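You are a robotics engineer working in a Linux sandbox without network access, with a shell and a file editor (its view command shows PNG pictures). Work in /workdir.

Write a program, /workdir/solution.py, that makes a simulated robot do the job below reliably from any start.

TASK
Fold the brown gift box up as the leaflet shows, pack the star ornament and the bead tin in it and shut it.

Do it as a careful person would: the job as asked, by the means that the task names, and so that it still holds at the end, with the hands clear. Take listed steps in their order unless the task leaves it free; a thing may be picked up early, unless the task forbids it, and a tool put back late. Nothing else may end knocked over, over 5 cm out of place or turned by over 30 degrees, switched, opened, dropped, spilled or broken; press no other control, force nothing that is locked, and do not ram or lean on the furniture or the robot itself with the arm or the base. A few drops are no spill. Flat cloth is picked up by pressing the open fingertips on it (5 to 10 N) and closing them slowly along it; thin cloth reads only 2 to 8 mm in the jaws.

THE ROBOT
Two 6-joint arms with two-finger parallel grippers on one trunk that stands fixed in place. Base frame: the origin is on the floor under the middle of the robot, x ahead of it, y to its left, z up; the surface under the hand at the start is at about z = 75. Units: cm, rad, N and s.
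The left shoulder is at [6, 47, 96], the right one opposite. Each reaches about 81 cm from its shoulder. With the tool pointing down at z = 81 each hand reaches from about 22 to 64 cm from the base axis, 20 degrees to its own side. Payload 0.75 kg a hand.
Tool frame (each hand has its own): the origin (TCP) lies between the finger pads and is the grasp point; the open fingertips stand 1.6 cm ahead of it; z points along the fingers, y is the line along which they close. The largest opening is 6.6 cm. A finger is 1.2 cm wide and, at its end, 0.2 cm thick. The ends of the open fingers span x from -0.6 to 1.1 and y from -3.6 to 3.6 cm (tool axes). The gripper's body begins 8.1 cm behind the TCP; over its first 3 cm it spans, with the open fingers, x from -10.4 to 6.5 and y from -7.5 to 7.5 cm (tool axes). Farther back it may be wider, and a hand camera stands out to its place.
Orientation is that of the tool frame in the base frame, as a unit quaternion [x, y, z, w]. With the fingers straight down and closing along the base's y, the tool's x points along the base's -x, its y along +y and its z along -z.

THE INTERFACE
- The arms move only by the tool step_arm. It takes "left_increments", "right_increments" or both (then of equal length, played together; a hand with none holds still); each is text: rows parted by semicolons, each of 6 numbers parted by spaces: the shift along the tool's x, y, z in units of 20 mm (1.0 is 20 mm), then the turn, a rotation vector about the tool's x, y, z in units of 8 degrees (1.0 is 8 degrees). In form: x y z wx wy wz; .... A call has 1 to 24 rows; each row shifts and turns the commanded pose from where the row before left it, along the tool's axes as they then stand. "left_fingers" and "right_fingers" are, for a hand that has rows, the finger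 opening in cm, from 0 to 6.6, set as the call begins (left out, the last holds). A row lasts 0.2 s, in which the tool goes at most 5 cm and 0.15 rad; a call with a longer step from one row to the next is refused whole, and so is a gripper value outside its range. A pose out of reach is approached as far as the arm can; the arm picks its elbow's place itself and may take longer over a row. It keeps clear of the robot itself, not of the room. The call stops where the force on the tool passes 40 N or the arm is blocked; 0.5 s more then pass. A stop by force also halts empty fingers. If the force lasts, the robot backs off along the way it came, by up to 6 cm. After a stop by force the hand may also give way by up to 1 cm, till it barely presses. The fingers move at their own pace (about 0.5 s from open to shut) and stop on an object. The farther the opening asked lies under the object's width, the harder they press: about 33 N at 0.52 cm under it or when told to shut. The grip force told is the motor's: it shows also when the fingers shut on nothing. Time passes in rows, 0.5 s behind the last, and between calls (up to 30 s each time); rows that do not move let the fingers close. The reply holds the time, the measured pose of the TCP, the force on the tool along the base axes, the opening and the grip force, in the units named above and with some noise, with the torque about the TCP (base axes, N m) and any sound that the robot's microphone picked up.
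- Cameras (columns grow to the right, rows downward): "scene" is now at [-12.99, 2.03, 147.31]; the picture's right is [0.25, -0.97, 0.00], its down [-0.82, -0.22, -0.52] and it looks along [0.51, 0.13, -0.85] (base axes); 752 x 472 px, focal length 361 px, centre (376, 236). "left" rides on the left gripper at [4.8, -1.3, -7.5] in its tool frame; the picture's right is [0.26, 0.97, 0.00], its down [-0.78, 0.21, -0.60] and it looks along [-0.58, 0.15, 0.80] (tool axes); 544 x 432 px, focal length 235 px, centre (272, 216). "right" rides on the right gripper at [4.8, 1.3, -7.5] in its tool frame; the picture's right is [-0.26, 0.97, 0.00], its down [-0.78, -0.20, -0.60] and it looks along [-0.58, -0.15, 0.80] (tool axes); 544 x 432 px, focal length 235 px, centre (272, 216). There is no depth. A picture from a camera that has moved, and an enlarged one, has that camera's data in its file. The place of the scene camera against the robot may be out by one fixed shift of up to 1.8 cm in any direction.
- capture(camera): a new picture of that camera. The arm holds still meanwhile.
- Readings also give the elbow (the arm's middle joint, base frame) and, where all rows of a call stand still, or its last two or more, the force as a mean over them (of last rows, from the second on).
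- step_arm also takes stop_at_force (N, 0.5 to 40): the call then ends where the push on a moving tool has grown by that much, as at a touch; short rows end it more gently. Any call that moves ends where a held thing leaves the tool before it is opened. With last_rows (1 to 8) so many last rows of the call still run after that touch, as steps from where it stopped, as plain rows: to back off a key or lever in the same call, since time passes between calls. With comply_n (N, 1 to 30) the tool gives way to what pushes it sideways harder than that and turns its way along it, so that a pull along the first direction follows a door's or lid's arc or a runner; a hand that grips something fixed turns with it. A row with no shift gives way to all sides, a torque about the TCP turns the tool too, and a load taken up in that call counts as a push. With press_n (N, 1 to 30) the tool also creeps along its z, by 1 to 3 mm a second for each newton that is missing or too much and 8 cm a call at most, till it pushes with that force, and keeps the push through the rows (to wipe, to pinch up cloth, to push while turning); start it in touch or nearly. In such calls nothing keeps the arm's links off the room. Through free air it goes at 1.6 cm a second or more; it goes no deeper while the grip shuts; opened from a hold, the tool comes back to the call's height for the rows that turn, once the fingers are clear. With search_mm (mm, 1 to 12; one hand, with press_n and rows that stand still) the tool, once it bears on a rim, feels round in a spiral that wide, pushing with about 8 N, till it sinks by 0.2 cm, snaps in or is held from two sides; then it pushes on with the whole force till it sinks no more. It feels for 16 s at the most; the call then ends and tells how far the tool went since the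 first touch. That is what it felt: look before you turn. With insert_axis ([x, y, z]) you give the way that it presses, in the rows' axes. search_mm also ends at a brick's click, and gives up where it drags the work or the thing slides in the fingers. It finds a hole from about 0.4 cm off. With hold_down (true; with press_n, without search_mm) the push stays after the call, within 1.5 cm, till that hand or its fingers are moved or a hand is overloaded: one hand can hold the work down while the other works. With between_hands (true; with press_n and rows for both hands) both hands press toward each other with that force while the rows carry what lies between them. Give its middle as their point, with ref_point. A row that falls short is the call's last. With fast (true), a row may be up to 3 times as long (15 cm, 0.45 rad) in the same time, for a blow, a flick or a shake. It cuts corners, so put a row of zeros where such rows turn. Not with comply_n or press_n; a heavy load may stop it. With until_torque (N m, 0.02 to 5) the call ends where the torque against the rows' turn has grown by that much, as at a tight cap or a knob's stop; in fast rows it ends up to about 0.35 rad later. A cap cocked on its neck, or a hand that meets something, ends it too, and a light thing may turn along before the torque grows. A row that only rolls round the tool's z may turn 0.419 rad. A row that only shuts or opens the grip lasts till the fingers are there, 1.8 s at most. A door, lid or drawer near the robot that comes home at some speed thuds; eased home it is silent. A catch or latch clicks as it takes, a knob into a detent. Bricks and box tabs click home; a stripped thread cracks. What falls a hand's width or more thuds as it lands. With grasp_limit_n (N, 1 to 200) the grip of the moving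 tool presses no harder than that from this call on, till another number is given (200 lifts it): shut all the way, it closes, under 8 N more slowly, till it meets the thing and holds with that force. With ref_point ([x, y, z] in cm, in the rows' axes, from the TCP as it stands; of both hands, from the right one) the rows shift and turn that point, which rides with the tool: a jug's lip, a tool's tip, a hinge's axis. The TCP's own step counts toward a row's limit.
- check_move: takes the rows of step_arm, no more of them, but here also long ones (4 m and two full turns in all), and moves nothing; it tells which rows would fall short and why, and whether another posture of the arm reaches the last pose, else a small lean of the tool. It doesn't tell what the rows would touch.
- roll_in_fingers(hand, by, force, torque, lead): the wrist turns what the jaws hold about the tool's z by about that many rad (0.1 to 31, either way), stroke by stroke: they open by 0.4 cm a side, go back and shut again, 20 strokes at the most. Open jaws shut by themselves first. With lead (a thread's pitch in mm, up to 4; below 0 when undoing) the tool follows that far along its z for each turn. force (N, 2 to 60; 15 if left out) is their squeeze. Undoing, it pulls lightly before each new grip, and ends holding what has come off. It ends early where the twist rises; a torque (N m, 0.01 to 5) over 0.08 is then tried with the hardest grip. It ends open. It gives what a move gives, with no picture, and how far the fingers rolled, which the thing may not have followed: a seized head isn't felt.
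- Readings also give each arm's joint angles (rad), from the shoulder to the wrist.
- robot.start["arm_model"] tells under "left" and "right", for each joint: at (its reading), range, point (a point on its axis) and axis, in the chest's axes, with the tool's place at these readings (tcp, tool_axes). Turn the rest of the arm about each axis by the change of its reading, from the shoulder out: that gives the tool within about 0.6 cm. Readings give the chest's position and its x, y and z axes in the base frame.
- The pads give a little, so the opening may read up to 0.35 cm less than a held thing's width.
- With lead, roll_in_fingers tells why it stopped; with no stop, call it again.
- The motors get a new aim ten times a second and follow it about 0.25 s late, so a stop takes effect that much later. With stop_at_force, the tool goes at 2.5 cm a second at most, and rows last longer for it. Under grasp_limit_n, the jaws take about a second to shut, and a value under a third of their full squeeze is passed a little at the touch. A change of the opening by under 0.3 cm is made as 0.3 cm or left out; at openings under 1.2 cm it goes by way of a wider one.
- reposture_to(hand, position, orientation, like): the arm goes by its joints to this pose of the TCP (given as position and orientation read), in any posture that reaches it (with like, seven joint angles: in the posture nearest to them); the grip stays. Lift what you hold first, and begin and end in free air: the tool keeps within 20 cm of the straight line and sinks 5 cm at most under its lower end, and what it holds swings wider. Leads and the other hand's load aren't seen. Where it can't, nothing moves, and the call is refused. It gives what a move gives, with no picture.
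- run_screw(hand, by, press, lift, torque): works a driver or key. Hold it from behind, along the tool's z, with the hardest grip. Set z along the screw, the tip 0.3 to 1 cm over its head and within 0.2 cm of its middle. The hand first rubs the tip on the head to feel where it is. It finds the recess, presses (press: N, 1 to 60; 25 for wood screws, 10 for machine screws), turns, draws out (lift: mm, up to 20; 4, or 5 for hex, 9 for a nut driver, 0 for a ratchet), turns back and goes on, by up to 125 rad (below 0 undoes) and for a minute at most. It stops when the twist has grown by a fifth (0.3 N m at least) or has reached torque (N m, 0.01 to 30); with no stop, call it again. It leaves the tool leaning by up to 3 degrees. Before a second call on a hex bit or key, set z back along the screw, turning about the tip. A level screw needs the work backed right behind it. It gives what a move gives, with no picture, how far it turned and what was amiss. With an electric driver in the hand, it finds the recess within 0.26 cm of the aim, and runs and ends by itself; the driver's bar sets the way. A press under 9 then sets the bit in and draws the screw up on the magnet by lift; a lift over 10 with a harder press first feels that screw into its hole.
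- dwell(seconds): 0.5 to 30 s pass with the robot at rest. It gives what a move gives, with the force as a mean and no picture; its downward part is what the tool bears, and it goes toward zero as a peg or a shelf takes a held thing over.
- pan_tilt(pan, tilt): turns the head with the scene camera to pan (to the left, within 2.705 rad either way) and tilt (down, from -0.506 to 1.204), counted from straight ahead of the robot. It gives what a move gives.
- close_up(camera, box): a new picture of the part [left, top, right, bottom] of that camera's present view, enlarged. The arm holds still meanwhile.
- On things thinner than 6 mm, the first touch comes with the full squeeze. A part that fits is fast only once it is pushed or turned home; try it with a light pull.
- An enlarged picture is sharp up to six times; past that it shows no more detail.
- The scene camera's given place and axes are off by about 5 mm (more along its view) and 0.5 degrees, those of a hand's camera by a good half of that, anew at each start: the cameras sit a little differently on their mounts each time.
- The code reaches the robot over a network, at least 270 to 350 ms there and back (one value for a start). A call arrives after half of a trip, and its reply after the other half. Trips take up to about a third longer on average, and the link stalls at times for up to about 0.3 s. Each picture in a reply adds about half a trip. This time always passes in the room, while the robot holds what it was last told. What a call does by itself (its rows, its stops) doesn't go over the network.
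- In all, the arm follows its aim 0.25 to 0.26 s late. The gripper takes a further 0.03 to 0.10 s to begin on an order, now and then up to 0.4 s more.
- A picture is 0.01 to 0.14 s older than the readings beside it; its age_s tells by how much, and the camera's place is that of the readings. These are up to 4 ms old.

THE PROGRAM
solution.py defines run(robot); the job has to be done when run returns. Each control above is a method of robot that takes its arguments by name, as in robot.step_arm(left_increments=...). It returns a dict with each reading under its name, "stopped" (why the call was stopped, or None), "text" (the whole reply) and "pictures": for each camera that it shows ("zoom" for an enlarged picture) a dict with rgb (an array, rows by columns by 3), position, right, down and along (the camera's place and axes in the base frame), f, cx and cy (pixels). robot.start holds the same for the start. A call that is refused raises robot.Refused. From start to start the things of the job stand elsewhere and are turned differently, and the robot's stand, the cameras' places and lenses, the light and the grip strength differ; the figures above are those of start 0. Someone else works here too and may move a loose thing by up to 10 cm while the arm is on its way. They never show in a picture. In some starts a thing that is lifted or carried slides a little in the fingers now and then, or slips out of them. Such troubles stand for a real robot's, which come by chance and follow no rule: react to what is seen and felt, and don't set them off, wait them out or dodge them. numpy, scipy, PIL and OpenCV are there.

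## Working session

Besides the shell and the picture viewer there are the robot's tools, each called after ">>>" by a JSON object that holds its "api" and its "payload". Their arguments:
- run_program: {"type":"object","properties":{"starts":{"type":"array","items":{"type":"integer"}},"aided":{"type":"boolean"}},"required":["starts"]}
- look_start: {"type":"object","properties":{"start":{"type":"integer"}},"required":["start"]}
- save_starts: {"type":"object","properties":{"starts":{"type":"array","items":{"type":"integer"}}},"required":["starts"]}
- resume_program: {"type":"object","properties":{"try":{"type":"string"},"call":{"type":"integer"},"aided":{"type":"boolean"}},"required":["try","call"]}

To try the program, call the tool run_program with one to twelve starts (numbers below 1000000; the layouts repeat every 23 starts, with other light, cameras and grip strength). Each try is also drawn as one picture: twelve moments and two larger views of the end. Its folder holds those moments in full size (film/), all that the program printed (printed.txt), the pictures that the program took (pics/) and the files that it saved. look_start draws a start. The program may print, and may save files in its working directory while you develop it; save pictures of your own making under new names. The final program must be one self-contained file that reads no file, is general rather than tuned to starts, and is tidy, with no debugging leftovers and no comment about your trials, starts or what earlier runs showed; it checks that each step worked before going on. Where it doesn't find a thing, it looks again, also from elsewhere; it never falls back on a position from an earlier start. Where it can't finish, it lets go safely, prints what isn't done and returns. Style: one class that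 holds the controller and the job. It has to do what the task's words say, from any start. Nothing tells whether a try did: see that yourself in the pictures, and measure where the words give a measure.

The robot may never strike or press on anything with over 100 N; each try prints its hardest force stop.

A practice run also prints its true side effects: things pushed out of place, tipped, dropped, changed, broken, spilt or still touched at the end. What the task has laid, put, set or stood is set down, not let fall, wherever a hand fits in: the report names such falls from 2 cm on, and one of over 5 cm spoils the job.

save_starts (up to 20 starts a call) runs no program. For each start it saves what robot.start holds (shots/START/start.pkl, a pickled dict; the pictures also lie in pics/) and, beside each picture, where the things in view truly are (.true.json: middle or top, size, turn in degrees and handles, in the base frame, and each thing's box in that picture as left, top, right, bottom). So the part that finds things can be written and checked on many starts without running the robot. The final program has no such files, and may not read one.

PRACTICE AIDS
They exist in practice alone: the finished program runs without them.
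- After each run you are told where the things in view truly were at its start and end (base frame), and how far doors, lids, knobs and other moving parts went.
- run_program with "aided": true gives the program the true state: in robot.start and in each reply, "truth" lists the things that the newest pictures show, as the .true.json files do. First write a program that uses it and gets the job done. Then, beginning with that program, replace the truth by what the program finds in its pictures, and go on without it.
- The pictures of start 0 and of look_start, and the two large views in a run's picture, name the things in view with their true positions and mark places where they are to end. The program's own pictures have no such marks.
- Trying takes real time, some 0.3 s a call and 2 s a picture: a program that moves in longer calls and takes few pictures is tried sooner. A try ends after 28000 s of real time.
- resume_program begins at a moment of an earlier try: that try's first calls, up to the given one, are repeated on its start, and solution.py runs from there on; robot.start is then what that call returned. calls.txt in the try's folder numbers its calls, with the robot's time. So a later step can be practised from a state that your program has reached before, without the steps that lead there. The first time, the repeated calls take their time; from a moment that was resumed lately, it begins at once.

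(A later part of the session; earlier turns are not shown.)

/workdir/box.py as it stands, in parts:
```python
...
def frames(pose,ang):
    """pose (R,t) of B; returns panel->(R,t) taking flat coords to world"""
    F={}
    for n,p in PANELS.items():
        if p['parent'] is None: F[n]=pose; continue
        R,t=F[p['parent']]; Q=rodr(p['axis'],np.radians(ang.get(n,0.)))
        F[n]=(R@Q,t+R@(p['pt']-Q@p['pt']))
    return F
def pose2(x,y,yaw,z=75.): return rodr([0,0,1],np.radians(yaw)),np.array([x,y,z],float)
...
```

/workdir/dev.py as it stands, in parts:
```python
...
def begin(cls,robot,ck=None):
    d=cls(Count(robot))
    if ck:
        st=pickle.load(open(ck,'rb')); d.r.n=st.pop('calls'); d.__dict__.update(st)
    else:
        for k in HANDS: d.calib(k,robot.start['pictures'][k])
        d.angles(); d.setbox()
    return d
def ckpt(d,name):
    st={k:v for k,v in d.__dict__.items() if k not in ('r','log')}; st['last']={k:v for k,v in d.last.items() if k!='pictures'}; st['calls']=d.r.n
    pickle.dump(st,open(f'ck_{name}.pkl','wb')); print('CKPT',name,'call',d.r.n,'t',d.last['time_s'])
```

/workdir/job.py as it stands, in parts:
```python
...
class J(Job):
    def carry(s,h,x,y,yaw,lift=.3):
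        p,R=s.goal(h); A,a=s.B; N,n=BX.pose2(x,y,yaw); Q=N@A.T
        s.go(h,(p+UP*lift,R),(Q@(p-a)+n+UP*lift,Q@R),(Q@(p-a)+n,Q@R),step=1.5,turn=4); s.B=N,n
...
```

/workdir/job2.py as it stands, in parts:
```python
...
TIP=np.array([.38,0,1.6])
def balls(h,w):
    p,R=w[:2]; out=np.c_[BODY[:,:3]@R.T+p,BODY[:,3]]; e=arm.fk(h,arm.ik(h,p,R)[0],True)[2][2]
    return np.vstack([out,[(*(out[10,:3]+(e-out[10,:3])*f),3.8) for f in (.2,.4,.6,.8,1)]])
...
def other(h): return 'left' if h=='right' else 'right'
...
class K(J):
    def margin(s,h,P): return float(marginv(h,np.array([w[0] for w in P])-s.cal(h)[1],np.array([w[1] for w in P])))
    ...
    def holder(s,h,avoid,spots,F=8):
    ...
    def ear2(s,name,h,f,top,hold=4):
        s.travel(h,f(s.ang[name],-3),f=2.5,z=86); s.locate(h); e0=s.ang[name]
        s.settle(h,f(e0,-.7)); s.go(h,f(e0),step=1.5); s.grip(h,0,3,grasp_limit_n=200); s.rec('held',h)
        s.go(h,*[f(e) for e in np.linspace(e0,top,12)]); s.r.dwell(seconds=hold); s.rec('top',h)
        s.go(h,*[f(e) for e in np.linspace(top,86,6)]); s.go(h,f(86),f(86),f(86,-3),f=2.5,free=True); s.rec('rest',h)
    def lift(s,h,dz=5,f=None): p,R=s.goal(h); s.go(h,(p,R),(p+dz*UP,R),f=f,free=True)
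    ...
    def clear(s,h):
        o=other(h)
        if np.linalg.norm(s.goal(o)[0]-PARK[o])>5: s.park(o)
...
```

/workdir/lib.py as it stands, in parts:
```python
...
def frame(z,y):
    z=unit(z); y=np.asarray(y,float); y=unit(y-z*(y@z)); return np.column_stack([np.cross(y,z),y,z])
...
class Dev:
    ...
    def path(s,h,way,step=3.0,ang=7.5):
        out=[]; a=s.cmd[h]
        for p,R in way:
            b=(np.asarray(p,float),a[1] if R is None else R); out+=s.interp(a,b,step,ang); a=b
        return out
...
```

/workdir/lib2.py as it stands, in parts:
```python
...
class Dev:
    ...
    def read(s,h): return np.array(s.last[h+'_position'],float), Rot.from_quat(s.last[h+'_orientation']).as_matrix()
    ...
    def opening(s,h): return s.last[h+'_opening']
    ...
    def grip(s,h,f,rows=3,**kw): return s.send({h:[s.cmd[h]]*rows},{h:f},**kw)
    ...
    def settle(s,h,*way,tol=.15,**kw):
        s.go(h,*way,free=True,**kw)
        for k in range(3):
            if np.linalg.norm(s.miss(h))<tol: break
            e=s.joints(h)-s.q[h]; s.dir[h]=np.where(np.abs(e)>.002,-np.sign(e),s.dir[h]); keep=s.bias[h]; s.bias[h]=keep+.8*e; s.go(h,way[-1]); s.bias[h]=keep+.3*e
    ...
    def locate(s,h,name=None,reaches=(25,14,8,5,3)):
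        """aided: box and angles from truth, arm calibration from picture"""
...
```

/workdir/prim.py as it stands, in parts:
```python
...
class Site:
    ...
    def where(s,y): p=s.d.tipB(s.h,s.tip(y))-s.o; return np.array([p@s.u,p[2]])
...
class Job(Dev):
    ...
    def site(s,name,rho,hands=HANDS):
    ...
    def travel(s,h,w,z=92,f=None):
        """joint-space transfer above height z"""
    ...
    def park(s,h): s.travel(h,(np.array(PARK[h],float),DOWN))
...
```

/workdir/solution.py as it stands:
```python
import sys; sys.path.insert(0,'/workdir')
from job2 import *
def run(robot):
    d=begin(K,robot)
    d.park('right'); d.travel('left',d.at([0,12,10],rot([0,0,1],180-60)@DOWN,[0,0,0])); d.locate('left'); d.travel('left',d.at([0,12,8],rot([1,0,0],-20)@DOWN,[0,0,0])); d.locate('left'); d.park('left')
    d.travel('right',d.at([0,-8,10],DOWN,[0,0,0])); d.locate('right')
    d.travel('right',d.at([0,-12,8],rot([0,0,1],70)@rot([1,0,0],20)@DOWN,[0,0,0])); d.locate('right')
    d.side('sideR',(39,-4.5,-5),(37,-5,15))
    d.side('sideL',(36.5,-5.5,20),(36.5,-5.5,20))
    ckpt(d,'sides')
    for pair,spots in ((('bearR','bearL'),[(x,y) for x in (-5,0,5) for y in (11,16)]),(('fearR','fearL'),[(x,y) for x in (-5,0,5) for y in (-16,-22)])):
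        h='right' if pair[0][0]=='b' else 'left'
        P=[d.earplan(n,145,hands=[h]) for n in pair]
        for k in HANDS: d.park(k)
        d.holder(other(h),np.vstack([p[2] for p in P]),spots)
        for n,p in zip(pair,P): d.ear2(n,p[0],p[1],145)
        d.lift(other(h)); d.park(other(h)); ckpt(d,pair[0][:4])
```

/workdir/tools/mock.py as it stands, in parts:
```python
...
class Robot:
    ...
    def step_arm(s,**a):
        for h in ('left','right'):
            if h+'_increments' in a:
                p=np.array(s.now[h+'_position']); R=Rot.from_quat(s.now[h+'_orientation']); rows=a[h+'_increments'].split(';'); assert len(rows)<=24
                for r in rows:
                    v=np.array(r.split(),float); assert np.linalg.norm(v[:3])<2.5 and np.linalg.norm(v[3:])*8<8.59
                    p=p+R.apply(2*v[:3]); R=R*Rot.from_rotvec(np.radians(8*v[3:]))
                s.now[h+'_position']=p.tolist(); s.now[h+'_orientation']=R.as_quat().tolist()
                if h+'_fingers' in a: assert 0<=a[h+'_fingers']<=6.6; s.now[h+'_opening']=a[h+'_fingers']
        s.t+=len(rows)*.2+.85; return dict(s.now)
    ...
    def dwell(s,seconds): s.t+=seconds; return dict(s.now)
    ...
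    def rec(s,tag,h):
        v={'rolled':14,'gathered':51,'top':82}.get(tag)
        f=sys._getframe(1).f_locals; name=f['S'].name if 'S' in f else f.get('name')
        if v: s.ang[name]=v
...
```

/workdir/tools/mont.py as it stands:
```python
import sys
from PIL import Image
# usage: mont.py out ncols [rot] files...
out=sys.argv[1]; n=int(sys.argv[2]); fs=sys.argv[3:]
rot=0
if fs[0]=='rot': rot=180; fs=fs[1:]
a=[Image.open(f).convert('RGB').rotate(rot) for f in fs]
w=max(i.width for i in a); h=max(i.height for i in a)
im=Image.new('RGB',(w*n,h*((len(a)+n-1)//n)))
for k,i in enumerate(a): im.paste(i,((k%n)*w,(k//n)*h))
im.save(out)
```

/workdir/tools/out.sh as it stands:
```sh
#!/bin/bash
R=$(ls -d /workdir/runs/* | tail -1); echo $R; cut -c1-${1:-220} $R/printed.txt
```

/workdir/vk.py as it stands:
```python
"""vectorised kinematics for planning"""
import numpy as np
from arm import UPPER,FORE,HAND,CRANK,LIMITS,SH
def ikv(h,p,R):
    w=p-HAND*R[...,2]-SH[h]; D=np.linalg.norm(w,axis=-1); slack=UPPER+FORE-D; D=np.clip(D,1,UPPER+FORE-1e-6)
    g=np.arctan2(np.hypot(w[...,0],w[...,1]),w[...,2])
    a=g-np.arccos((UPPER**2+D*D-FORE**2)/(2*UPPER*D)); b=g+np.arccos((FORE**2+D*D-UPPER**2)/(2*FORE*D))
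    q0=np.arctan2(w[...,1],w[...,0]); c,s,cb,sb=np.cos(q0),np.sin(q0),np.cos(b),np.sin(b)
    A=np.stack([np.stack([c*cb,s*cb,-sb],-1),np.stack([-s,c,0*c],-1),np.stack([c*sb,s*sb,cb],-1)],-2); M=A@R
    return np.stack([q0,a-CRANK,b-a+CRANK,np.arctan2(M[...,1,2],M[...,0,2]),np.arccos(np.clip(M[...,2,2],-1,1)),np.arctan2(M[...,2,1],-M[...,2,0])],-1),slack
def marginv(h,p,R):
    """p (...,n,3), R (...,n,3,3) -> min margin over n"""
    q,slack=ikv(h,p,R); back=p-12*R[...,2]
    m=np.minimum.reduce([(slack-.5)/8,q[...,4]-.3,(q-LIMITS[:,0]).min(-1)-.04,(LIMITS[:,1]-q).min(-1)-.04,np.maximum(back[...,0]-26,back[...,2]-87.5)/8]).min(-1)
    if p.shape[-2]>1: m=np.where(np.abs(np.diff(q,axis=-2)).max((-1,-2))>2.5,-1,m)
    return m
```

View /workdir/m.png

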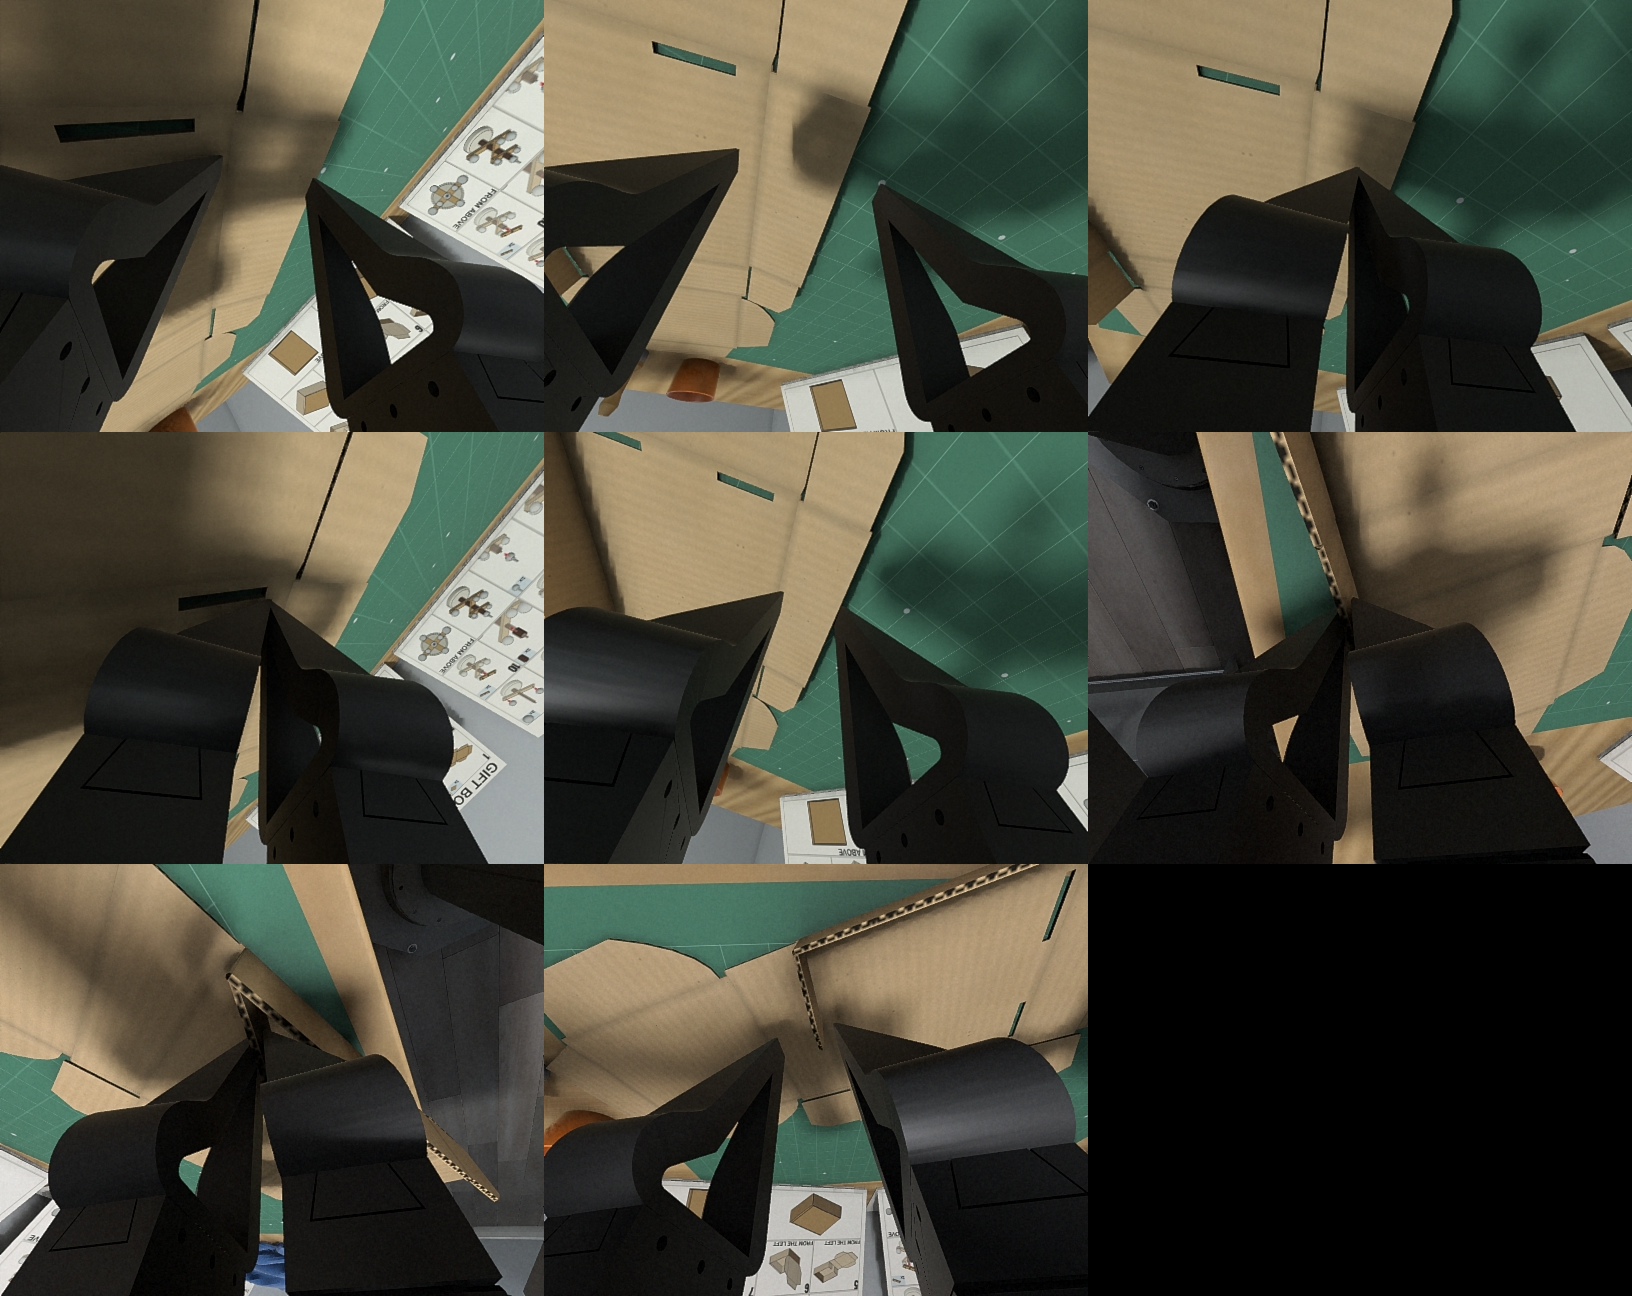

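```bash
cd /workdir; cat >> job2.py <<'E'
    def pinch(s,S,rho,press=20,tilt=-2.2,a=-.5):
        h=S.h; t=np.radians(s.ang.get(S.name,0)); L=S.L*np.cos(t); w=min(6.6,L+.5-a); a=L+.5-w
        s.travel(h,S.at(a,3+S.L*np.sin(t),tilt,-w/2),f=6.6,z=84); s.locate(h)
        s.settle(h,S.at(a,1.1+S.L*np.sin(t),tilt,-w/2),f=w)
        if t>.1: press=15
        s.go(h,S.at(a,.3,tilt,-w/2),S.at(a,.3,tilt,-w/2,press),step=.5)
        w2=w-.55; P=lambda r,F=press:S.at(a,.3+max(r,0)*.004,r,-w2/2,F)
        s.go(h,*[P(r) for r in np.r_[np.linspace(tilt,2,9),np.linspace(3,22,9),np.linspace(22,rho,6)[1:]]],f=0,grasp_limit_n=8 if t<.04 else 11); s.r.dwell(seconds=1.5); s.rec('rolled',h)
        w=min(6.6,max(s.opening(h)+.7,w)); s.go(h,S.at(a,.6,rho,-w/2),S.at(a,1.5,rho-8,-w/2),S.at(a,4,0,-w/2),f=w,free=True); s.rec('rest',h)
    def gather(s,S):
        h=S.h; s.locate(h); t=np.radians(s.ang[S.name]); ex=S.L*np.cos(t); ez=S.L*np.sin(t); w=ex+1.1
        s.settle(h,S.at(-.4,ez+.8,0,-w/2),f=w)
        s.go(h,S.at(-.4,.3,0,-w/2),S.at(-.4,.3,0,-w/2,6),step=.7)
        s.go(h,S.at(-.2,.3,0,-ex/2,6),f=0,grasp_limit_n=10,wait=3)
        P=[S.at(S.L*np.cos(a)-ez/np.tan(a)/2,.25+(S.L*np.sin(a)-ez)*.9,0,0) for a in np.linspace(t,np.pi/2,9)]
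        s.go(h,*P,f=0,grasp_limit_n=20,step=.5,wait=2); s.grip(h,0,2,grasp_limit_n=200); s.rec('gathered',h)
        return S.where(0)[1]
    def side(s,name,pose,after,top=141,press=16):
        def over(S,r,t,F=0): a=np.radians(t); return S.at(r*np.cos(a),.15+r*np.sin(a),min(t,133)-90,0,F)
        for k in range(7):
            best=None; B=s.B
            for h,g,pos,phi in itertools.product(HANDS,(1,-1),(-6,-3,0,3,6),range(-25,26,5)):
                S=Site(s,name,h,pos,phi,g); s.B=B; m=s.margin(h,[S.at(-.5,.3,-3,-2.8),S.at(-.5,.3,20,-2.8),S.at(-.5,.8,40,-2.8),S.at(0,7,0,0)])
                if m<0: continue
                s.B=BX.pose2(*pose); m=min(m,s.margin(h,[over(S,3.,t) for t in np.linspace(82,top,7)])); s.B=BX.pose2(*after); m=min(m,s.margin(h,[over(S,3.4,82),over(S,8,82)]))
                cost=abs(phi)/20+abs(pos)/12+30*max(0,.12-m)+.3*abs(s.ik(h,*S.at(0,1,0,0)[:2])[0][5])+(0 if k==0 or (h,g)==was else 1)
                if best is None or cost<best[0]: best=cost,m,S
            s.B=B; S=best[2]; h=S.h; print(name,'site',S.h,S.pos,S.phi,S.g,'margin %.2f'%best[1]); s.clear(h)
            if s.ang[name]<22: was=S.h,S.g; s.pinch(S,40); continue
            s.travel(h,S.at(2,6,0,0),f=6.6,z=80); r=s.gather(S)-.15; print('r',r)
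            if s.opening(h)>.1: break
            s.lift(h,f=6.6)
        s.carry(h,*pose)
        s.go(h,*[over(S,r,t) for t in np.linspace(90,130,6)],over(S,r,top,press)); s.r.dwell(seconds=4); s.rec('top',h)
        s.go(h,*[over(S,r,t) for t in np.linspace(130,82,7)]); s.carry(h,*after)
        s.go(h,over(S,r,82),over(S,r,82),over(S,8,82),f=2.5,free=True); s.rec('rest',h)
E
sed -i "s/d.side('sideR',(39,-4.5,-5),(37,-5,15))/&; ckpt(d,'sideR')/" solution.py
sed -i "s/'rolled':14/'rolled':25/; s/s.now\[h+'_opening'\]=a\[h+'_fingers'\]/s.now[h+'_opening']=max(.2,a[h+'_fingers'])/" tools/mock.py;  python tools/mock.py 0 2>&1 | tail -23
```

```text
 box [42.7, -3.7, 75.1] 168.0 0 {}
sideR site right -6 0 1 margin 0.16
sideR site right -6 0 1 margin 0.16
r 2.8294960815716537
CKPT sideR call 32 t 0.0
sideL site left -6 -10 1 margin 0.18
sideL site left -6 -10 1 margin 0.18
r 4.097972700675816
CKPT sides call 57 t 0.0
bearR (0.2977373053956586, 'right') (1, 0)
bearL (0.1951829241743697, 'right') (1, 0)
holder left [  5.   16.    0.    0.  270.    0.5   5.    7.6]
CKPT bear call 85 t 0.0
fearR (0.19746094371842915, 'left') (1, 0)
fearL (0.15591372436852538, 'left') (-1, 0)
holder right [  0.   -16.     0.     0.   270.     0.55   8.33   7.6 ]
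CKPT fear call 113 t 0.0
time 277.1000000000001
```

>>> {"api": "run_program", "payload": {"starts": [0], "aided": true}}

```text
start 0: the program ran to its end; ended at 340 s after 161 calls; force stops 0; side effects: none; picture: runs/035_start0/film.png
truly, at the start (base frame, cm): brown gift box middle [42.7, -3.7, 75.1], turned 168.0 degrees; star ornament middle [35.1, 19.8, 76.4], turned -58.0 degrees; brown gift box inside top [42.7, -3.9, 75.3], turned 168.0 degrees; bead tin middle [43.7, 23.2, 76.4], turned -68.0 degrees; brown gift box right back ear middle [30.6, -12.1, 75.1], turned to 0.0 degrees (shut 90.0, open 0.0); ornament board middle [39.5, 21.5, 75.3], turned -68.0 degrees; brown gift box right side middle [32.7, -1.6, 75.1], turned to -0.0 degrees (shut 90.0, open 0.0); brown gift box right front ear middle [35.0, 8.9, 75.1], turned to -0.0 degrees (shut 90.0, open 0.0); brown gift box back wall middle [40.5, -14.2, 75.1], turned to -0.0 degrees (shut 90.0, open 0.0); brown gift box inner wall middle [46.1, 12.4, 75.1], turned to 0.0 degrees (shut 90.0, open 0.0); brown gift box right lid wing middle [29.4, -22.6, 75.1], turned to 0.0 degrees (shut 90.0, open 0.0); brown gift box wall top middle [45.5, 9.6, 75.1], turned to -0.0 degrees (shut 90.0, open 0.0); brown gift box front wall middle [44.9, 6.8, 75.1], turned to -0.0 degrees (shut 90.0, open 0.0); folded yellow t-shirt middle [40.0, 41.5, 78.1], turned -89.0 degrees; brown gift box lid middle [38.4, -24.2, 75.1], turned to 0.0 degrees (shut 90.0, open 0.0); folded red t-shirt middle [41.0, 41.9, 76.0], turned -91.0 degrees
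truly, at the end (base frame, cm): brown gift box middle [35.9, -6.6, 75.2], turned -159.0 degrees; star ornament middle [35.0, 20.0, 76.4], turned -60.0 degrees; brown gift box inside top [36.0, -6.7, 75.3], turned -159.0 degrees; bead tin middle [43.7, 23.2, 76.4], turned -70.0 degrees; brown gift box left front ear middle [38.7, 3.3, 78.7], turned to 80.9 degrees (shut 90.0, open 0.0); brown gift box left side middle [44.1, -3.5, 77.5], turned to 65.3 degrees (shut 90.0, open 0.0); brown gift box front wall middle [32.1, 3.5, 75.2], turned to 0.2 degrees (shut 90.0, open 0.0); brown gift box wall top middle [31.1, 6.2, 75.2], turned to 0.2 degrees (shut 90.0, open 0.0); brown gift box inner wall middle [30.1, 8.9, 75.2], turned to 0.1 degrees (shut 90.0, open 0.0); brown gift box right front ear middle [27.9, -0.9, 78.4], turned to 84.2 degrees (shut 90.0, open 0.0); brown gift box left back ear middle [44.6, -12.1, 78.6], turned to 82.3 degrees (shut 90.0, open 0.0); ornament board middle [39.4, 21.7, 75.3], turned -70.0 degrees; brown gift box right side middle [28.2, -9.5, 77.6], turned to 75.3 degrees (shut 90.0, open 0.0); brown gift box right back ear middle [33.6, -16.1, 78.3], turned to 84.7 degrees (shut 90.0, open 0.0); brown gift box back wall middle [39.7, -16.6, 75.2], turned to -0.0 degrees (shut 90.0, open 0.0); brown gift box left lid wing middle [52.0, -23.2, 75.2], turned to 0.6 degrees (shut 90.0, open 0.0)
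truly, parts that move: brown gift box right back ear turns from 90 (shut) to 0 (open) degrees: 0 at the start, -1.3 to 145.6 on the way, 84.7 at the end; brown gift box right side turns from 90 (shut) to 0 (open) degrees: -0 at the start, -0 to 135.3 on the way, 75.3 at the end; brown gift box right front ear turns from 90 (shut) to 0 (open) degrees: -0 at the start, -1.2 to 144.4 on the way, 84.2 at the end; brown gift box back wall turns from 90 (shut) to 0 (open) degrees: -0 at the start, -1.4 to 0.3 on the way, -0 at the end; brown gift box inner wall turns from 90 (shut) to 0 (open) degrees: 0 at the start, 0 to 0.5 on the way, 0.1 at the end; brown gift box right lid wing turns from 90 (shut) to 0 (open) degrees: 0 at the start, 0 to 1 on the way, 0.9 at the end; brown gift box wall top turns from 90 (shut) to 0 (open) degrees: -0 at the start, -0.1 to 0.6 on the way, 0.2 at the end; brown gift box front wall turns from 90 (shut) to 0 (open) degrees: -0 at the start, -0.8 to 1 on the way, 0.2 at the end
 4.37 8.8 miss [ 0.01  0.44 -0.54]
rest box [35.8, -5.3, 75.2] -162.0 0 {'sideL': 33.2, 'sideR': 78.2, 'fearR': -1.1, 'bearR': -1.2} op 5.85 0.1 miss [0.35 0.1  0.09]
sideL site left -6 0 1 margin 0.12
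gathered box [35.7, -5.4, 75.4] -162.0 1 {'sideL': 86.8, 'fearR': -1.1, 'sideR': 77.9, 'bearR': -1.2} op 0.2 33.3 miss [-0.11  0.23  0.1 ]
r 2.2834899402220175
top box [36.3, -5.6, 75.1] -160.0 0 {'sideL': 134.7, 'fearR': -1.1, 'sideR': 77.8, 'bearR': -1.2} op 0.2 32.7 miss [ 0.09  0.14 -0.17]
rest box [36.7, -5.8, 75.2] -160.0 0 {'sideL': 78.1, 'sideR': 77.8, 'bearR': -1.2} op 2.5 0.0 miss [ 0.1 -0.   0.2]
CKPT sides call 90 t 186.4
bearR (0.19487676104387175, 'right') (1, 0)
bearL (0.08411904091649003, 'right') (1, 0)
holder left [  0.    16.     0.     0.   270.     0.54   4.33   7.6 ]
held box [36.7, -5.8, 75.2] -160.0 0 {'sideR': 77.9} op 0.2 33.3 miss [0.14 0.23 0.02]
top box [36.7, -5.8, 75.1] -161.0 0 {'bearR': 145.6, 'sideR': 77.4, 'sideL': 78.0} op 0.2 33.3 miss [0.09 0.35 0.02]
rest box [36.6, -5.8, 75.2] -161.0 0 {'bearR': 84.9, 'sideR': 76.9} op 2.5 0.1 miss [ 0.03  0.21 -0.07]
held box [36.5, -5.9, 75.2] -161.0 0 {'sideL': 78.6, 'bearR': 84.9} op 0.2 32.8 miss [-0.19  0.23 -0.43]
top box [36.4, -5.9, 75.3] -161.0 1 {'bearL': 141.2, 'sideL': 75.3, 'back': -1.3, 'bearR': 84.9, 'sideR': 76.9} op 0.23 33.2 miss [-0.18  0.02 -0.01]
rest box [36.3, -5.9, 75.2] -162.0 0 {'bearL': 82.4, 'sideL': 74.7, 'bearR': 84.9} op 2.5 0.2 miss [ 0.08 -0.15 -0.16]
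CKPT bear call 125 t 264.1
fearR (0.1221628258927332, 'left') (1, 0)
fearL (0.13461380918296675, 'left') (-1, 8)
holder right [  5.   -16.     0.     0.   270.     0.45   8.96   7.6 ]
held box [36.4, -5.8, 75.2] -162.0 0 {'bearL': 82.3, 'sideR': 76.9, 'bearR': 84.8} op 0.2 33.3 miss [ 0.07  0.03 -0.13]
top box [36.4, -5.7, 75.2] -162.0 0 {'fearR': 144.4, 'sideR': 76.1, 'bearL': 82.3, 'bearR': 84.8} op 0.2 32.7 miss [ 0.19 -0.11 -0.06]
rest box [36.3, -5.8, 75.2] -162.0 0 {'fearR': 84.3, 'bearL': 82.3, 'sideR': 75.3, 'bearR': 84.8} op 2.5 0.1 miss [-0.02  0.17 -0.04]
held box [36.2, -5.9, 75.2] -162.0 0 {'bearL': 82.3, 'sideL': 75.3, 'bearR': 84.7, 'fearR': 84.2} op 0.2 32.9 miss [-0.24 -0.15 -0.21]
top box [36.1, -6.3, 75.2] -160.0 0 {'fearL': 139.0, 'sideL': 69.2, 'bearL': 82.3, 'bearR': 84.7, 'fearR': 84.2} op 0.23 33.5 miss [-0.18  0.18 -0.12]
rest box [36.0, -6.6, 75.2] -159.0 0 {'fearL': 80.9, 'bearL': 82.3, 'sideL': 65.3, 'bearR': 84.7} op 2.5 0.0 miss [ 0.22 -0.08  0.1 ]
CKPT fear call 161 t 339.4
```

```bash
cd /workdir
cat > job3.py <<'E'
from job2 import *
class M(K):
    def absorb(s):
        a=super().absorb(); return a
    def tot(s,name): return s.ang['top']+s.ang['inner']+s.ang['front'] if name=='inner' else s.ang[name]
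    def raise_(s,name,goal,hands=HANDS,rho=40):
        for k in range(5):
            if s.tot(name)>goal: return True
            S=s.site(name,rho,hands); s.clear(S.h); keep=s.ang[name]; s.ang[name]=s.tot(name); s.pinch(S,rho)
    def wall(s,c,r,x=0,z=0.):
        R,t=BX.frames((np.eye(3),np.zeros(3)),dict(front=c[0],top=c[1],inner=c[2]))['inner']; return R@[x,13.94+r,z]+t
    def frontup(s,h='left',r=3.2):
        c0=[s.ang[k] for k in ('front','top','inner')]; best=None
        for g,phi,x in itertools.product((1,-1),range(-30,31,10),(-1,0,1)):
            f=lambda c,r=r,F=(0,0,0),g=g,phi=phi,x=x:s.at(s.wall(c,r,x,.15),rot([1,0,0],max(sum(c),45)-90)@rot([0,1,0],phi)@frame(-UP,[0,g,0]),TIP,F)
            C=[(a,b,b) for a,b in ((0,22.5),(20,15),(40,10),(60,5),(75,2),(90,0))]
            m=s.margin(h,[f(c0,8),f(c0)]+[f(c) for c in C]); cost=abs(phi)/20+abs(x)/5+30*max(0,.12-m)+.3*abs(s.ik(h,*f(c0)[:2])[0][5])
            if best is None or cost<best[0]: best=cost,m,f,(g,phi,x)
        _,m,f,info=best; print('frontup',m,info)
        s.holder(other(h),np.vstack([balls(h,f(c)) for c in C]),[(0,-11),(0,-16),(0,-22)],12)
        s.travel(h,f(c0,8),f=2.2,z=86); s.locate(h)
        s.settle(h,f(c0,5.8)); s.go(h,f(c0),step=1.5); s.grip(h,0,3,grasp_limit_n=200); s.rec('held',h)
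        s.go(h,*[f(c,F=np.array([0,-np.sin(np.radians(c[0])),np.cos(np.radians(c[0]))])*c[0]/20) for c in C],step=1); s.r.dwell(seconds=3); s.rec('top',h)
        s.go(h,f((70,5,5)),f((52,8,8)),step=1); s.go(h,f((52,8,8)),f((52,8,8)),f((52,8,8),8),f=2.5,free=True); s.rec('rest',h)
    def roll(s,h='left',r=3.9):
        c0=[s.ang[k] for k in ('front','top','inner')]; best=None
        steps=[(c0,42,6.2,0,0),((70,12,12),35,6.2,2,0),((88,25,25),30,6.2,3,0),((90,36,36),27,6.2,3.5,1),((90,46,46),25,None,4,3),((90,55,55),20,None,4,3),((90,63,63),14,None,4,3),((90,71,71),8,None,4,3),((90,79,79),3,None,4,2),((90,90,90),0,None,4,0)]
        for g,phi,x in itertools.product((1,-1),range(-30,31,10),(-3,0,3)):
            def f(c,lean,w,Fy=0,Fz=0,off=(0,0,0),g=g,phi=phi,x=x):
                P=s.wall(c,r,x)+off
                if w is None: w=(8.3-P[1])/np.cos(np.radians(lean))
                return s.at(P,rot([1,0,0],-lean)@rot([0,1,0],phi)@frame(-UP,[0,g,0]),TIP-[0,g*w/2,0],(0,-Fy,-Fz)),w
            P=[f(*k)[0] for k in steps]; m=s.margin(h,P); cost=abs(phi)/20+abs(x)/5+30*max(0,.12-m)+.3*abs(s.ik(h,*P[0][:2])[0][5])
            if best is None or cost<best[0]: best=cost,m,f,(g,phi,x)
        _,m,f,info=best; print('roll',m,info)
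        s.travel(h,f(c0,42,6.2,off=(0,4,3))[0],f=6.2,z=88); s.locate(h)
        s.settle(h,f(c0,42,6.2,off=(0,1.5,-.5))[0])
        for k in steps[1:]:
            w,o=f(*k); s.go(h,w,f=o,step=1,turn=4,grasp_limit_n=200); s.rec('%s %.1f'%(k[0],o),h)
        s.grip(h,0,3); s.rec('shut',h)
        s.go(h,f(*steps[-1][:3])[0],f=2.5,wait=2); s.lift(h,6); s.rec('rest',h)
E
cat > solution.py <<'E'
import sys; sys.path.insert(0,'/workdir')
from job3 import *
def run(robot):
    d=begin(M,robot,'/workdir/runs/035_start0/ck_fear.pkl')
    d.raise_('inner',22); ckpt(d,'inner')
    for k in HANDS: d.park(k)
    d.frontup(); ckpt(d,'front')
    d.roll(); ckpt(d,'rolled')
E
cat > /tmp/mk.py <<'E'
import sys,os; sys.path.insert(0,'/workdir')
import tools.mock as MK, lib2, pickle, runpy, re
ck=re.search(r"'(/workdir/runs/.*?pkl)'",open('/workdir/solution.py').read())[1]; st=pickle.load(open(ck,'rb'))
r=MK.Robot(0); r.now.update(st['last'])
for h in lib2.HANDS: r.now[h+'_position']=st['cmd'][h][0].tolist(); r.now[h+'_orientation']=lib2.Rot.from_matrix(st['cmd'][h][1]).as_quat().tolist()
lib2.Dev.locate=lambda s,*a,**k:None
def rec(s,tag,h):
    f=sys._getframe(1); fn=f.f_code.co_name; f=f.f_locals; name=f['S'].name if 'S' in f else f.get('name')
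    if fn=='frontup' and tag=='rest': s.ang.update(front=51,top=8,inner=8)
    elif name=='inner': s.ang.update(top=14,inner=14)
    elif name and tag in ('rolled','gathered','top'): s.ang[name]={'rolled':25,'gathered':51,'top':82}[tag]
lib2.Dev.rec=rec; os.makedirs('/tmp/mock',exist_ok=True); os.chdir('/tmp/mock')
runpy.run_path('/workdir/solution.py')['run'](r); print('time',r.t)
E
cp /tmp/mk.py tools/mk.py; python tools/mk.py 2>&1 | tail -20
```

```text
inner site right 0.0 -15 1 margin 0.09
CKPT inner call 171 t 339.4
frontup 0.1279876033876441 (1, 10, 1)
holder right [  0.   -11.     0.     0.   270.     0.53   7.97   7.6 ]
CKPT front call 187 t 339.4
roll 0.12998770646697572 (1, 10, 0)
CKPT rolled call 204 t 339.4
time 89.54999999999997
```

>>> {"api": "resume_program", "payload": {"try": "035_start0", "call": 161, "aided": true}}

```text
start 0: the program ran to its end; ended at 480 s after 83 calls; force stops 0; side effects: gift box inner is still touched; gift box back is still touched; picture: runs/036_start0/film.png
truly, at the start (base frame, cm): brown gift box middle [42.7, -3.7, 75.1], turned 168.0 degrees; star ornament middle [35.1, 19.8, 76.4], turned -58.0 degrees; brown gift box inside top [42.7, -3.9, 75.3], turned 168.0 degrees; bead tin middle [43.7, 23.2, 76.4], turned -68.0 degrees; brown gift box right back ear middle [30.6, -12.1, 75.1], turned to 0.0 degrees (shut 90.0, open 0.0); ornament board middle [39.5, 21.5, 75.3], turned -68.0 degrees; brown gift box right side middle [32.7, -1.6, 75.1], turned to -0.0 degrees (shut 90.0, open 0.0); brown gift box right front ear middle [35.0, 8.9, 75.1], turned to -0.0 degrees (shut 90.0, open 0.0); brown gift box back wall middle [40.5, -14.2, 75.1], turned to -0.0 degrees (shut 90.0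, open 0.0); brown gift box inner wall middle [46.1, 12.4, 75.1], turned to 0.0 degrees (shut 90.0, open 0.0); brown gift box right lid wing middle [29.4, -22.6, 75.1], turned to 0.0 degrees (shut 90.0, open 0.0); brown gift box wall top middle [45.5, 9.6, 75.1], turned to -0.0 degrees (shut 90.0, open 0.0); brown gift box front wall middle [44.9, 6.8, 75.1], turned to -0.0 degrees (shut 90.0, open 0.0); folded yellow t-shirt middle [40.0, 41.5, 78.1], turned -89.0 degrees; brown gift box lid middle [38.4, -24.2, 75.1], turned to 0.0 degrees (shut 90.0, open 0.0); folded red t-shirt middle [41.0, 41.9, 76.0], turned -91.0 degrees
truly, at the end (base frame, cm): brown gift box middle [34.8, -13.3, 75.1], turned -159.0 degrees; star ornament middle [35.0, 20.0, 76.4], turned -60.0 degrees; brown gift box inside top [34.9, -13.5, 75.3], turned -159.0 degrees; brown gift box back wall middle [38.6, -23.4, 75.1], turned to 0.0 degrees (shut 90.0, open 0.0); brown gift box inner wall middle [32.5, -7.0, 81.9], turned to 19.0 degrees (shut 90.0, open 0.0); brown gift box wall top middle [31.6, -4.8, 80.4], turned to 54.2 degrees (shut 90.0, open 0.0); brown gift box front wall middle [31.7, -5.1, 77.6], turned to 76.6 degrees (shut 90.0, open 0.0); brown gift box left back ear middle [43.6, -18.8, 78.7], turned to 81.7 degrees (shut 90.0, open 0.0); brown gift box right back ear middle [31.8, -23.1, 78.7], turned to 84.1 degrees (shut 90.0, open 0.0); brown gift box left front ear middle [38.1, -4.2, 78.7], turned to 98.3 degrees (shut 90.0, open 0.0); brown gift box right front ear middle [26.4, -8.6, 78.7], turned to 98.0 degrees (shut 90.0, open 0.0); brown gift box lid middle [42.2, -32.9, 75.2], turned to 0.0 degrees (shut 90.0, open 0.0); brown gift box left side middle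 [43.1, -10.2, 77.4], turned to 62.6 degrees (shut 90.0, open 0.0); brown gift box right side middle [26.6, -16.4, 77.4], turned to 63.1 degrees (shut 90.0, open 0.0); brown gift box left lid wing middle [50.9, -30.0, 75.2], turned to 0.6 degrees (shut 90.0, open 0.0); brown gift box right lid wing middle [33.7, -36.4, 75.2], turned to 0.8 degrees (shut 90.0, open 0.0)
truly, parts that move: brown gift box right back ear turns from 90 (shut) to 0 (open) degrees: 0 at the start, -1.3 to 145.6 on the way, 84.1 at the end; brown gift box right side turns from 90 (shut) to 0 (open) degrees: -0 at the start, -0 to 135.3 on the way, 63.1 at the end; brown gift box right front ear turns from 90 (shut) to 0 (open) degrees: -0 at the start, -1.2 to 172 on the way, 98 at the end; brown gift box back wall turns from 90 (shut) to 0 (open) degrees: -0 at the start, -1.4 to 0.9 on the way, 0 at the end; brown gift box inner wall turns from 90 (shut) to 0 (open) degrees: 0 at the start, -0.3 to 40.1 on the way, 19 at the end; brown gift box right lid wing turns from 90 (shut) to 0 (open) degrees: 0 at the start, 0 to 1 on the way, 0.8 at the end; brown gift box wall top turns from 90 (shut) to 0 (open) degrees: -0 at the start, -0.1 to 95.2 on the way, 54.2 at the end; brown gift box front wall turns from 90 (shut) to 0 (open) degrees: -0 at the start, -0.8 to 111.2 on the way, 76.6 at the end
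447.6
roll 0.040087901210186905 (1, 10, 0)
(70, 12, 12) 6.2 box [34.5, -12.8, 75.2] -159.0 1 {'inner': 13.7, 'top': 11.2, 'bearR': 84.2, 'bearL': 81.7, 'front': 69.6, 'fearL': 80.9, 'fearR': 84.2, 'sideR': 73.1, 'sideL': 65.4} op 6.16 0.1 miss [ 0.1   0.1  -0.24]
(88, 25, 25) 6.2 box [34.5, -12.8, 75.3] -159.0 1 {'top': 16.8, 'inner': 20.6, 'front': 94.6, 'bearR': 84.2, 'bearL': 81.7, 'fearL': 104.1, 'fearR': 105.7, 'sideL': 66.4, 'sideR': 73.1} op 6.16 0.0 miss [ 0.23  0.08 -0.18]
(90, 36, 36) 6.2 box [34.5, -12.8, 75.1] -159.0 0 {'top': 26.8, 'inner': 31.7, 'front': 98.6, 'bearR': 84.2, 'fearL': 118.8, 'bearL': 81.7, 'fearR': 125.9, 'sideL': 69.2, 'sideR': 71.9} op 6.16 0.0 miss [ 0.25  0.   -0.2 ]
(90, 46, 46) 5.0 box [34.6, -13.0, 75.1] -159.0 0 {'top': 31.3, 'inner': 34.5, 'front': 99.8, 'bearL': 81.7, 'fearL': 125.0, 'bearR': 84.2, 'fearR': 130.5, 'sideL': 71.6, 'sideR': 71.0} op 4.88 0.0 miss [ 0.33 -0.15  0.63]
(90, 55, 55) 4.7 box [34.7, -13.2, 75.1] -159.0 0 {'top': 34.9, 'inner': 34.8, 'front': 99.9, 'bearL': 81.7, 'fearL': 129.2, 'bearR': 84.2, 'fearR': 131.0, 'sideL': 72.7, 'sideR': 71.4} op 4.64 0.1 miss [ 0.39 -0.46  1.66]
(90, 63, 63) 4.1 box [34.8, -13.3, 75.1] -159.0 0 {'top': 37.0, 'inner': 35.7, 'front': 99.5, 'bearL': 81.7, 'bearR': 84.2, 'fearL': 131.8, 'fearR': 133.8, 'sideL': 73.2, 'sideR': 72.1} op 3.98 0.1 miss [ 0.39 -0.93  2.58]
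(90, 71, 71) 3.3 box [34.8, -13.3, 75.1] -159.0 0 {'inner': 40.1, 'top': 34.4, 'front': 100.0, 'bearL': 81.7, 'bearR': 84.2, 'fearL': 134.2, 'fearR': 136.2, 'sideL': 73.8, 'sideR': 72.7} op 3.67 10.1 miss [ 0.36 -1.29  3.26]
(90, 79, 79) 2.4 box [34.8, -13.3, 75.1] -159.0 0 {'top': 40.6, 'inner': 30.7, 'front': 106.5, 'bearL': 81.7, 'bearR': 84.2, 'fearL': 149.8, 'fearR': 149.8, 'sideL': 66.8, 'sideR': 66.8} op 2.5 1.6 miss [ 0.38 -1.86  3.53]
(90, 90, 90) 1.0 box [34.8, -13.3, 75.1] -159.0 0 {'top': 47.9, 'inner': 26.4, 'front': 108.6, 'bearL': 81.7, 'bearR': 84.2, 'fearL': 154.5, 'fearR': 154.5, 'sideL': 63.6, 'sideR': 63.6} op 1.13 6.1 miss [ 0.39 -2.17  3.76]
shut box [34.8, -13.3, 75.1] -159.0 0 {'top': 51.0, 'inner': 16.4, 'front': 109.7, 'bearL': 81.7, 'bearR': 84.2, 'fearL': 150.8, 'fearR': 150.9, 'sideL': 61.8, 'sideR': 61.8} op 0.0 23.4 miss [ 0.38 -2.1   3.78]
rest box [34.8, -13.3, 75.1] -159.0 0 {'inner': 19.0, 'top': 54.3, 'front': 76.6, 'bearL': 81.7, 'bearR': 84.1, 'fearL': 98.4, 'fearR': 98.2, 'sideL': 62.6, 'sideR': 63.1} op 2.5 0.1 miss [ 0.27 -0.07 -0.34]
CKPT rolled call 244 t 479.0
```

```bash
cd /workdir; tools/out.sh 200 | head -16 | cut -c1-200;  python tools/mont.py m.png 4 runs/036_start0/r*.png; python - <<'E'
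import cv2
im=cv2.imread('/workdir/m.png'); print(im.shape); cv2.imwrite('/workdir/m.png',cv2.resize(im,None,fx=.7,fy=.7,interpolation=cv2.INTER_AREA))
E
```

```text
/workdir/runs/036_start0
inner site right 0.0 -15 1 margin 0.09
TEXT ['stopped in row 23 (right hand): the held thing left the tool; the commanded pose is now the measured one']
rolled box [35.0, -8.4, 75.2] -163.0 0 {'top': 7.5, 'fearL': 80.6, 'fearR': 84.4, 'sideL': 65.3, 'sideR': 79.0, 'bearL': 82.0, 'bearR': 84.5} op 4.99 3.4 miss [-0.  0. -0.]
rest box [34.7, -8.5, 75.1] -162.0 0 {'top': 7.5, 'fearL': 80.6, 'fearR': 84.4, 'sideL': 65.3, 'sideR': 74.6, 'bearL': 82.0, 'bearR': 84.5} op 6.32 0.1 miss [-0.13  0.04  0.39]
inner site right 0.0 -10 1 margin 0.11
rolled box [34.5, -9.7, 75.2] -161.0 0 {'inner': 26.6, 'top': 23.4, 'fearL': 80.6, 'fearR': 96.6, 'sideL': 65.3, 'sideR': 73.8, 'bearR': 84.4, 'bearL': 81.9} op 4.56 8.2 miss [-1.18 -0.26 -0.36]
rest box [34.5, -11.0, 75.2] -161.0 0 {'inner': 8.8, 'top': 6.6, 'fearL': 80.5, 'fearR': 84.4, 'sideL': 65.3, 'sideR': 73.1, 'bearL': 81.9, 'bearR': 84.4} op 6.28 0.0 miss [-0.53 -0.14 -0.06]
inner site right 0.0 0 1 margin 0.14
rolled box [34.4, -11.9, 75.2] -160.0 0 {'inner': 39.7, 'top': 19.7, 'fearL': 80.4, 'fearR': 84.1, 'sideL': 65.4, 'sideR': 73.1, 'bearR': 84.2, 'bearL': 81.8} op 4.33 8.6 miss [-0.76 -0.17 -0.53]
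rest box [34.5, -12.6, 75.2] -159.0 0 {'inner': 17.2, 'top': 6.5, 'fearL': 80.3, 'fearR': 84.0, 'sideL': 65.4, 'sideR': 73.1, 'bearR': 84.2, 'bearL': 81.7} op 6.12 0.1 miss [-0.31 -0.14  0.13]
CKPT inner call 196 t 408.4
frontup 0.12317606331077524 (1, 20, -1)
holder right [  0.   -11.     0.     0.   270.     0.45   7.71   7.6 ]
held box [34.4, -12.6, 75.2] -159.0 0 {'inner': 31.4, 'top': 8.0, 'bearR': 84.2, 'bearL': 81.7, 'fearR': 83.9, 'fearL': 80.3, 'sideR': 73.1, 'sideL': 65.4} op 0.23 33.2 miss [ 0.01 -0.68  0.59]
top box [34.5, -12.8, 75.1] -159.0 0 {'top': 3.6, 'bearR': 84.2, 'bearL': 81.7, 'front': 87.1, 'fearR': 88.6, 'fearL': 88.3, 'sideR': 73.1, 'sideL': 65.4} op 0.2 33.1 miss [ 0.05 -0.14 -0.36]
(2160, 2176, 3)
```

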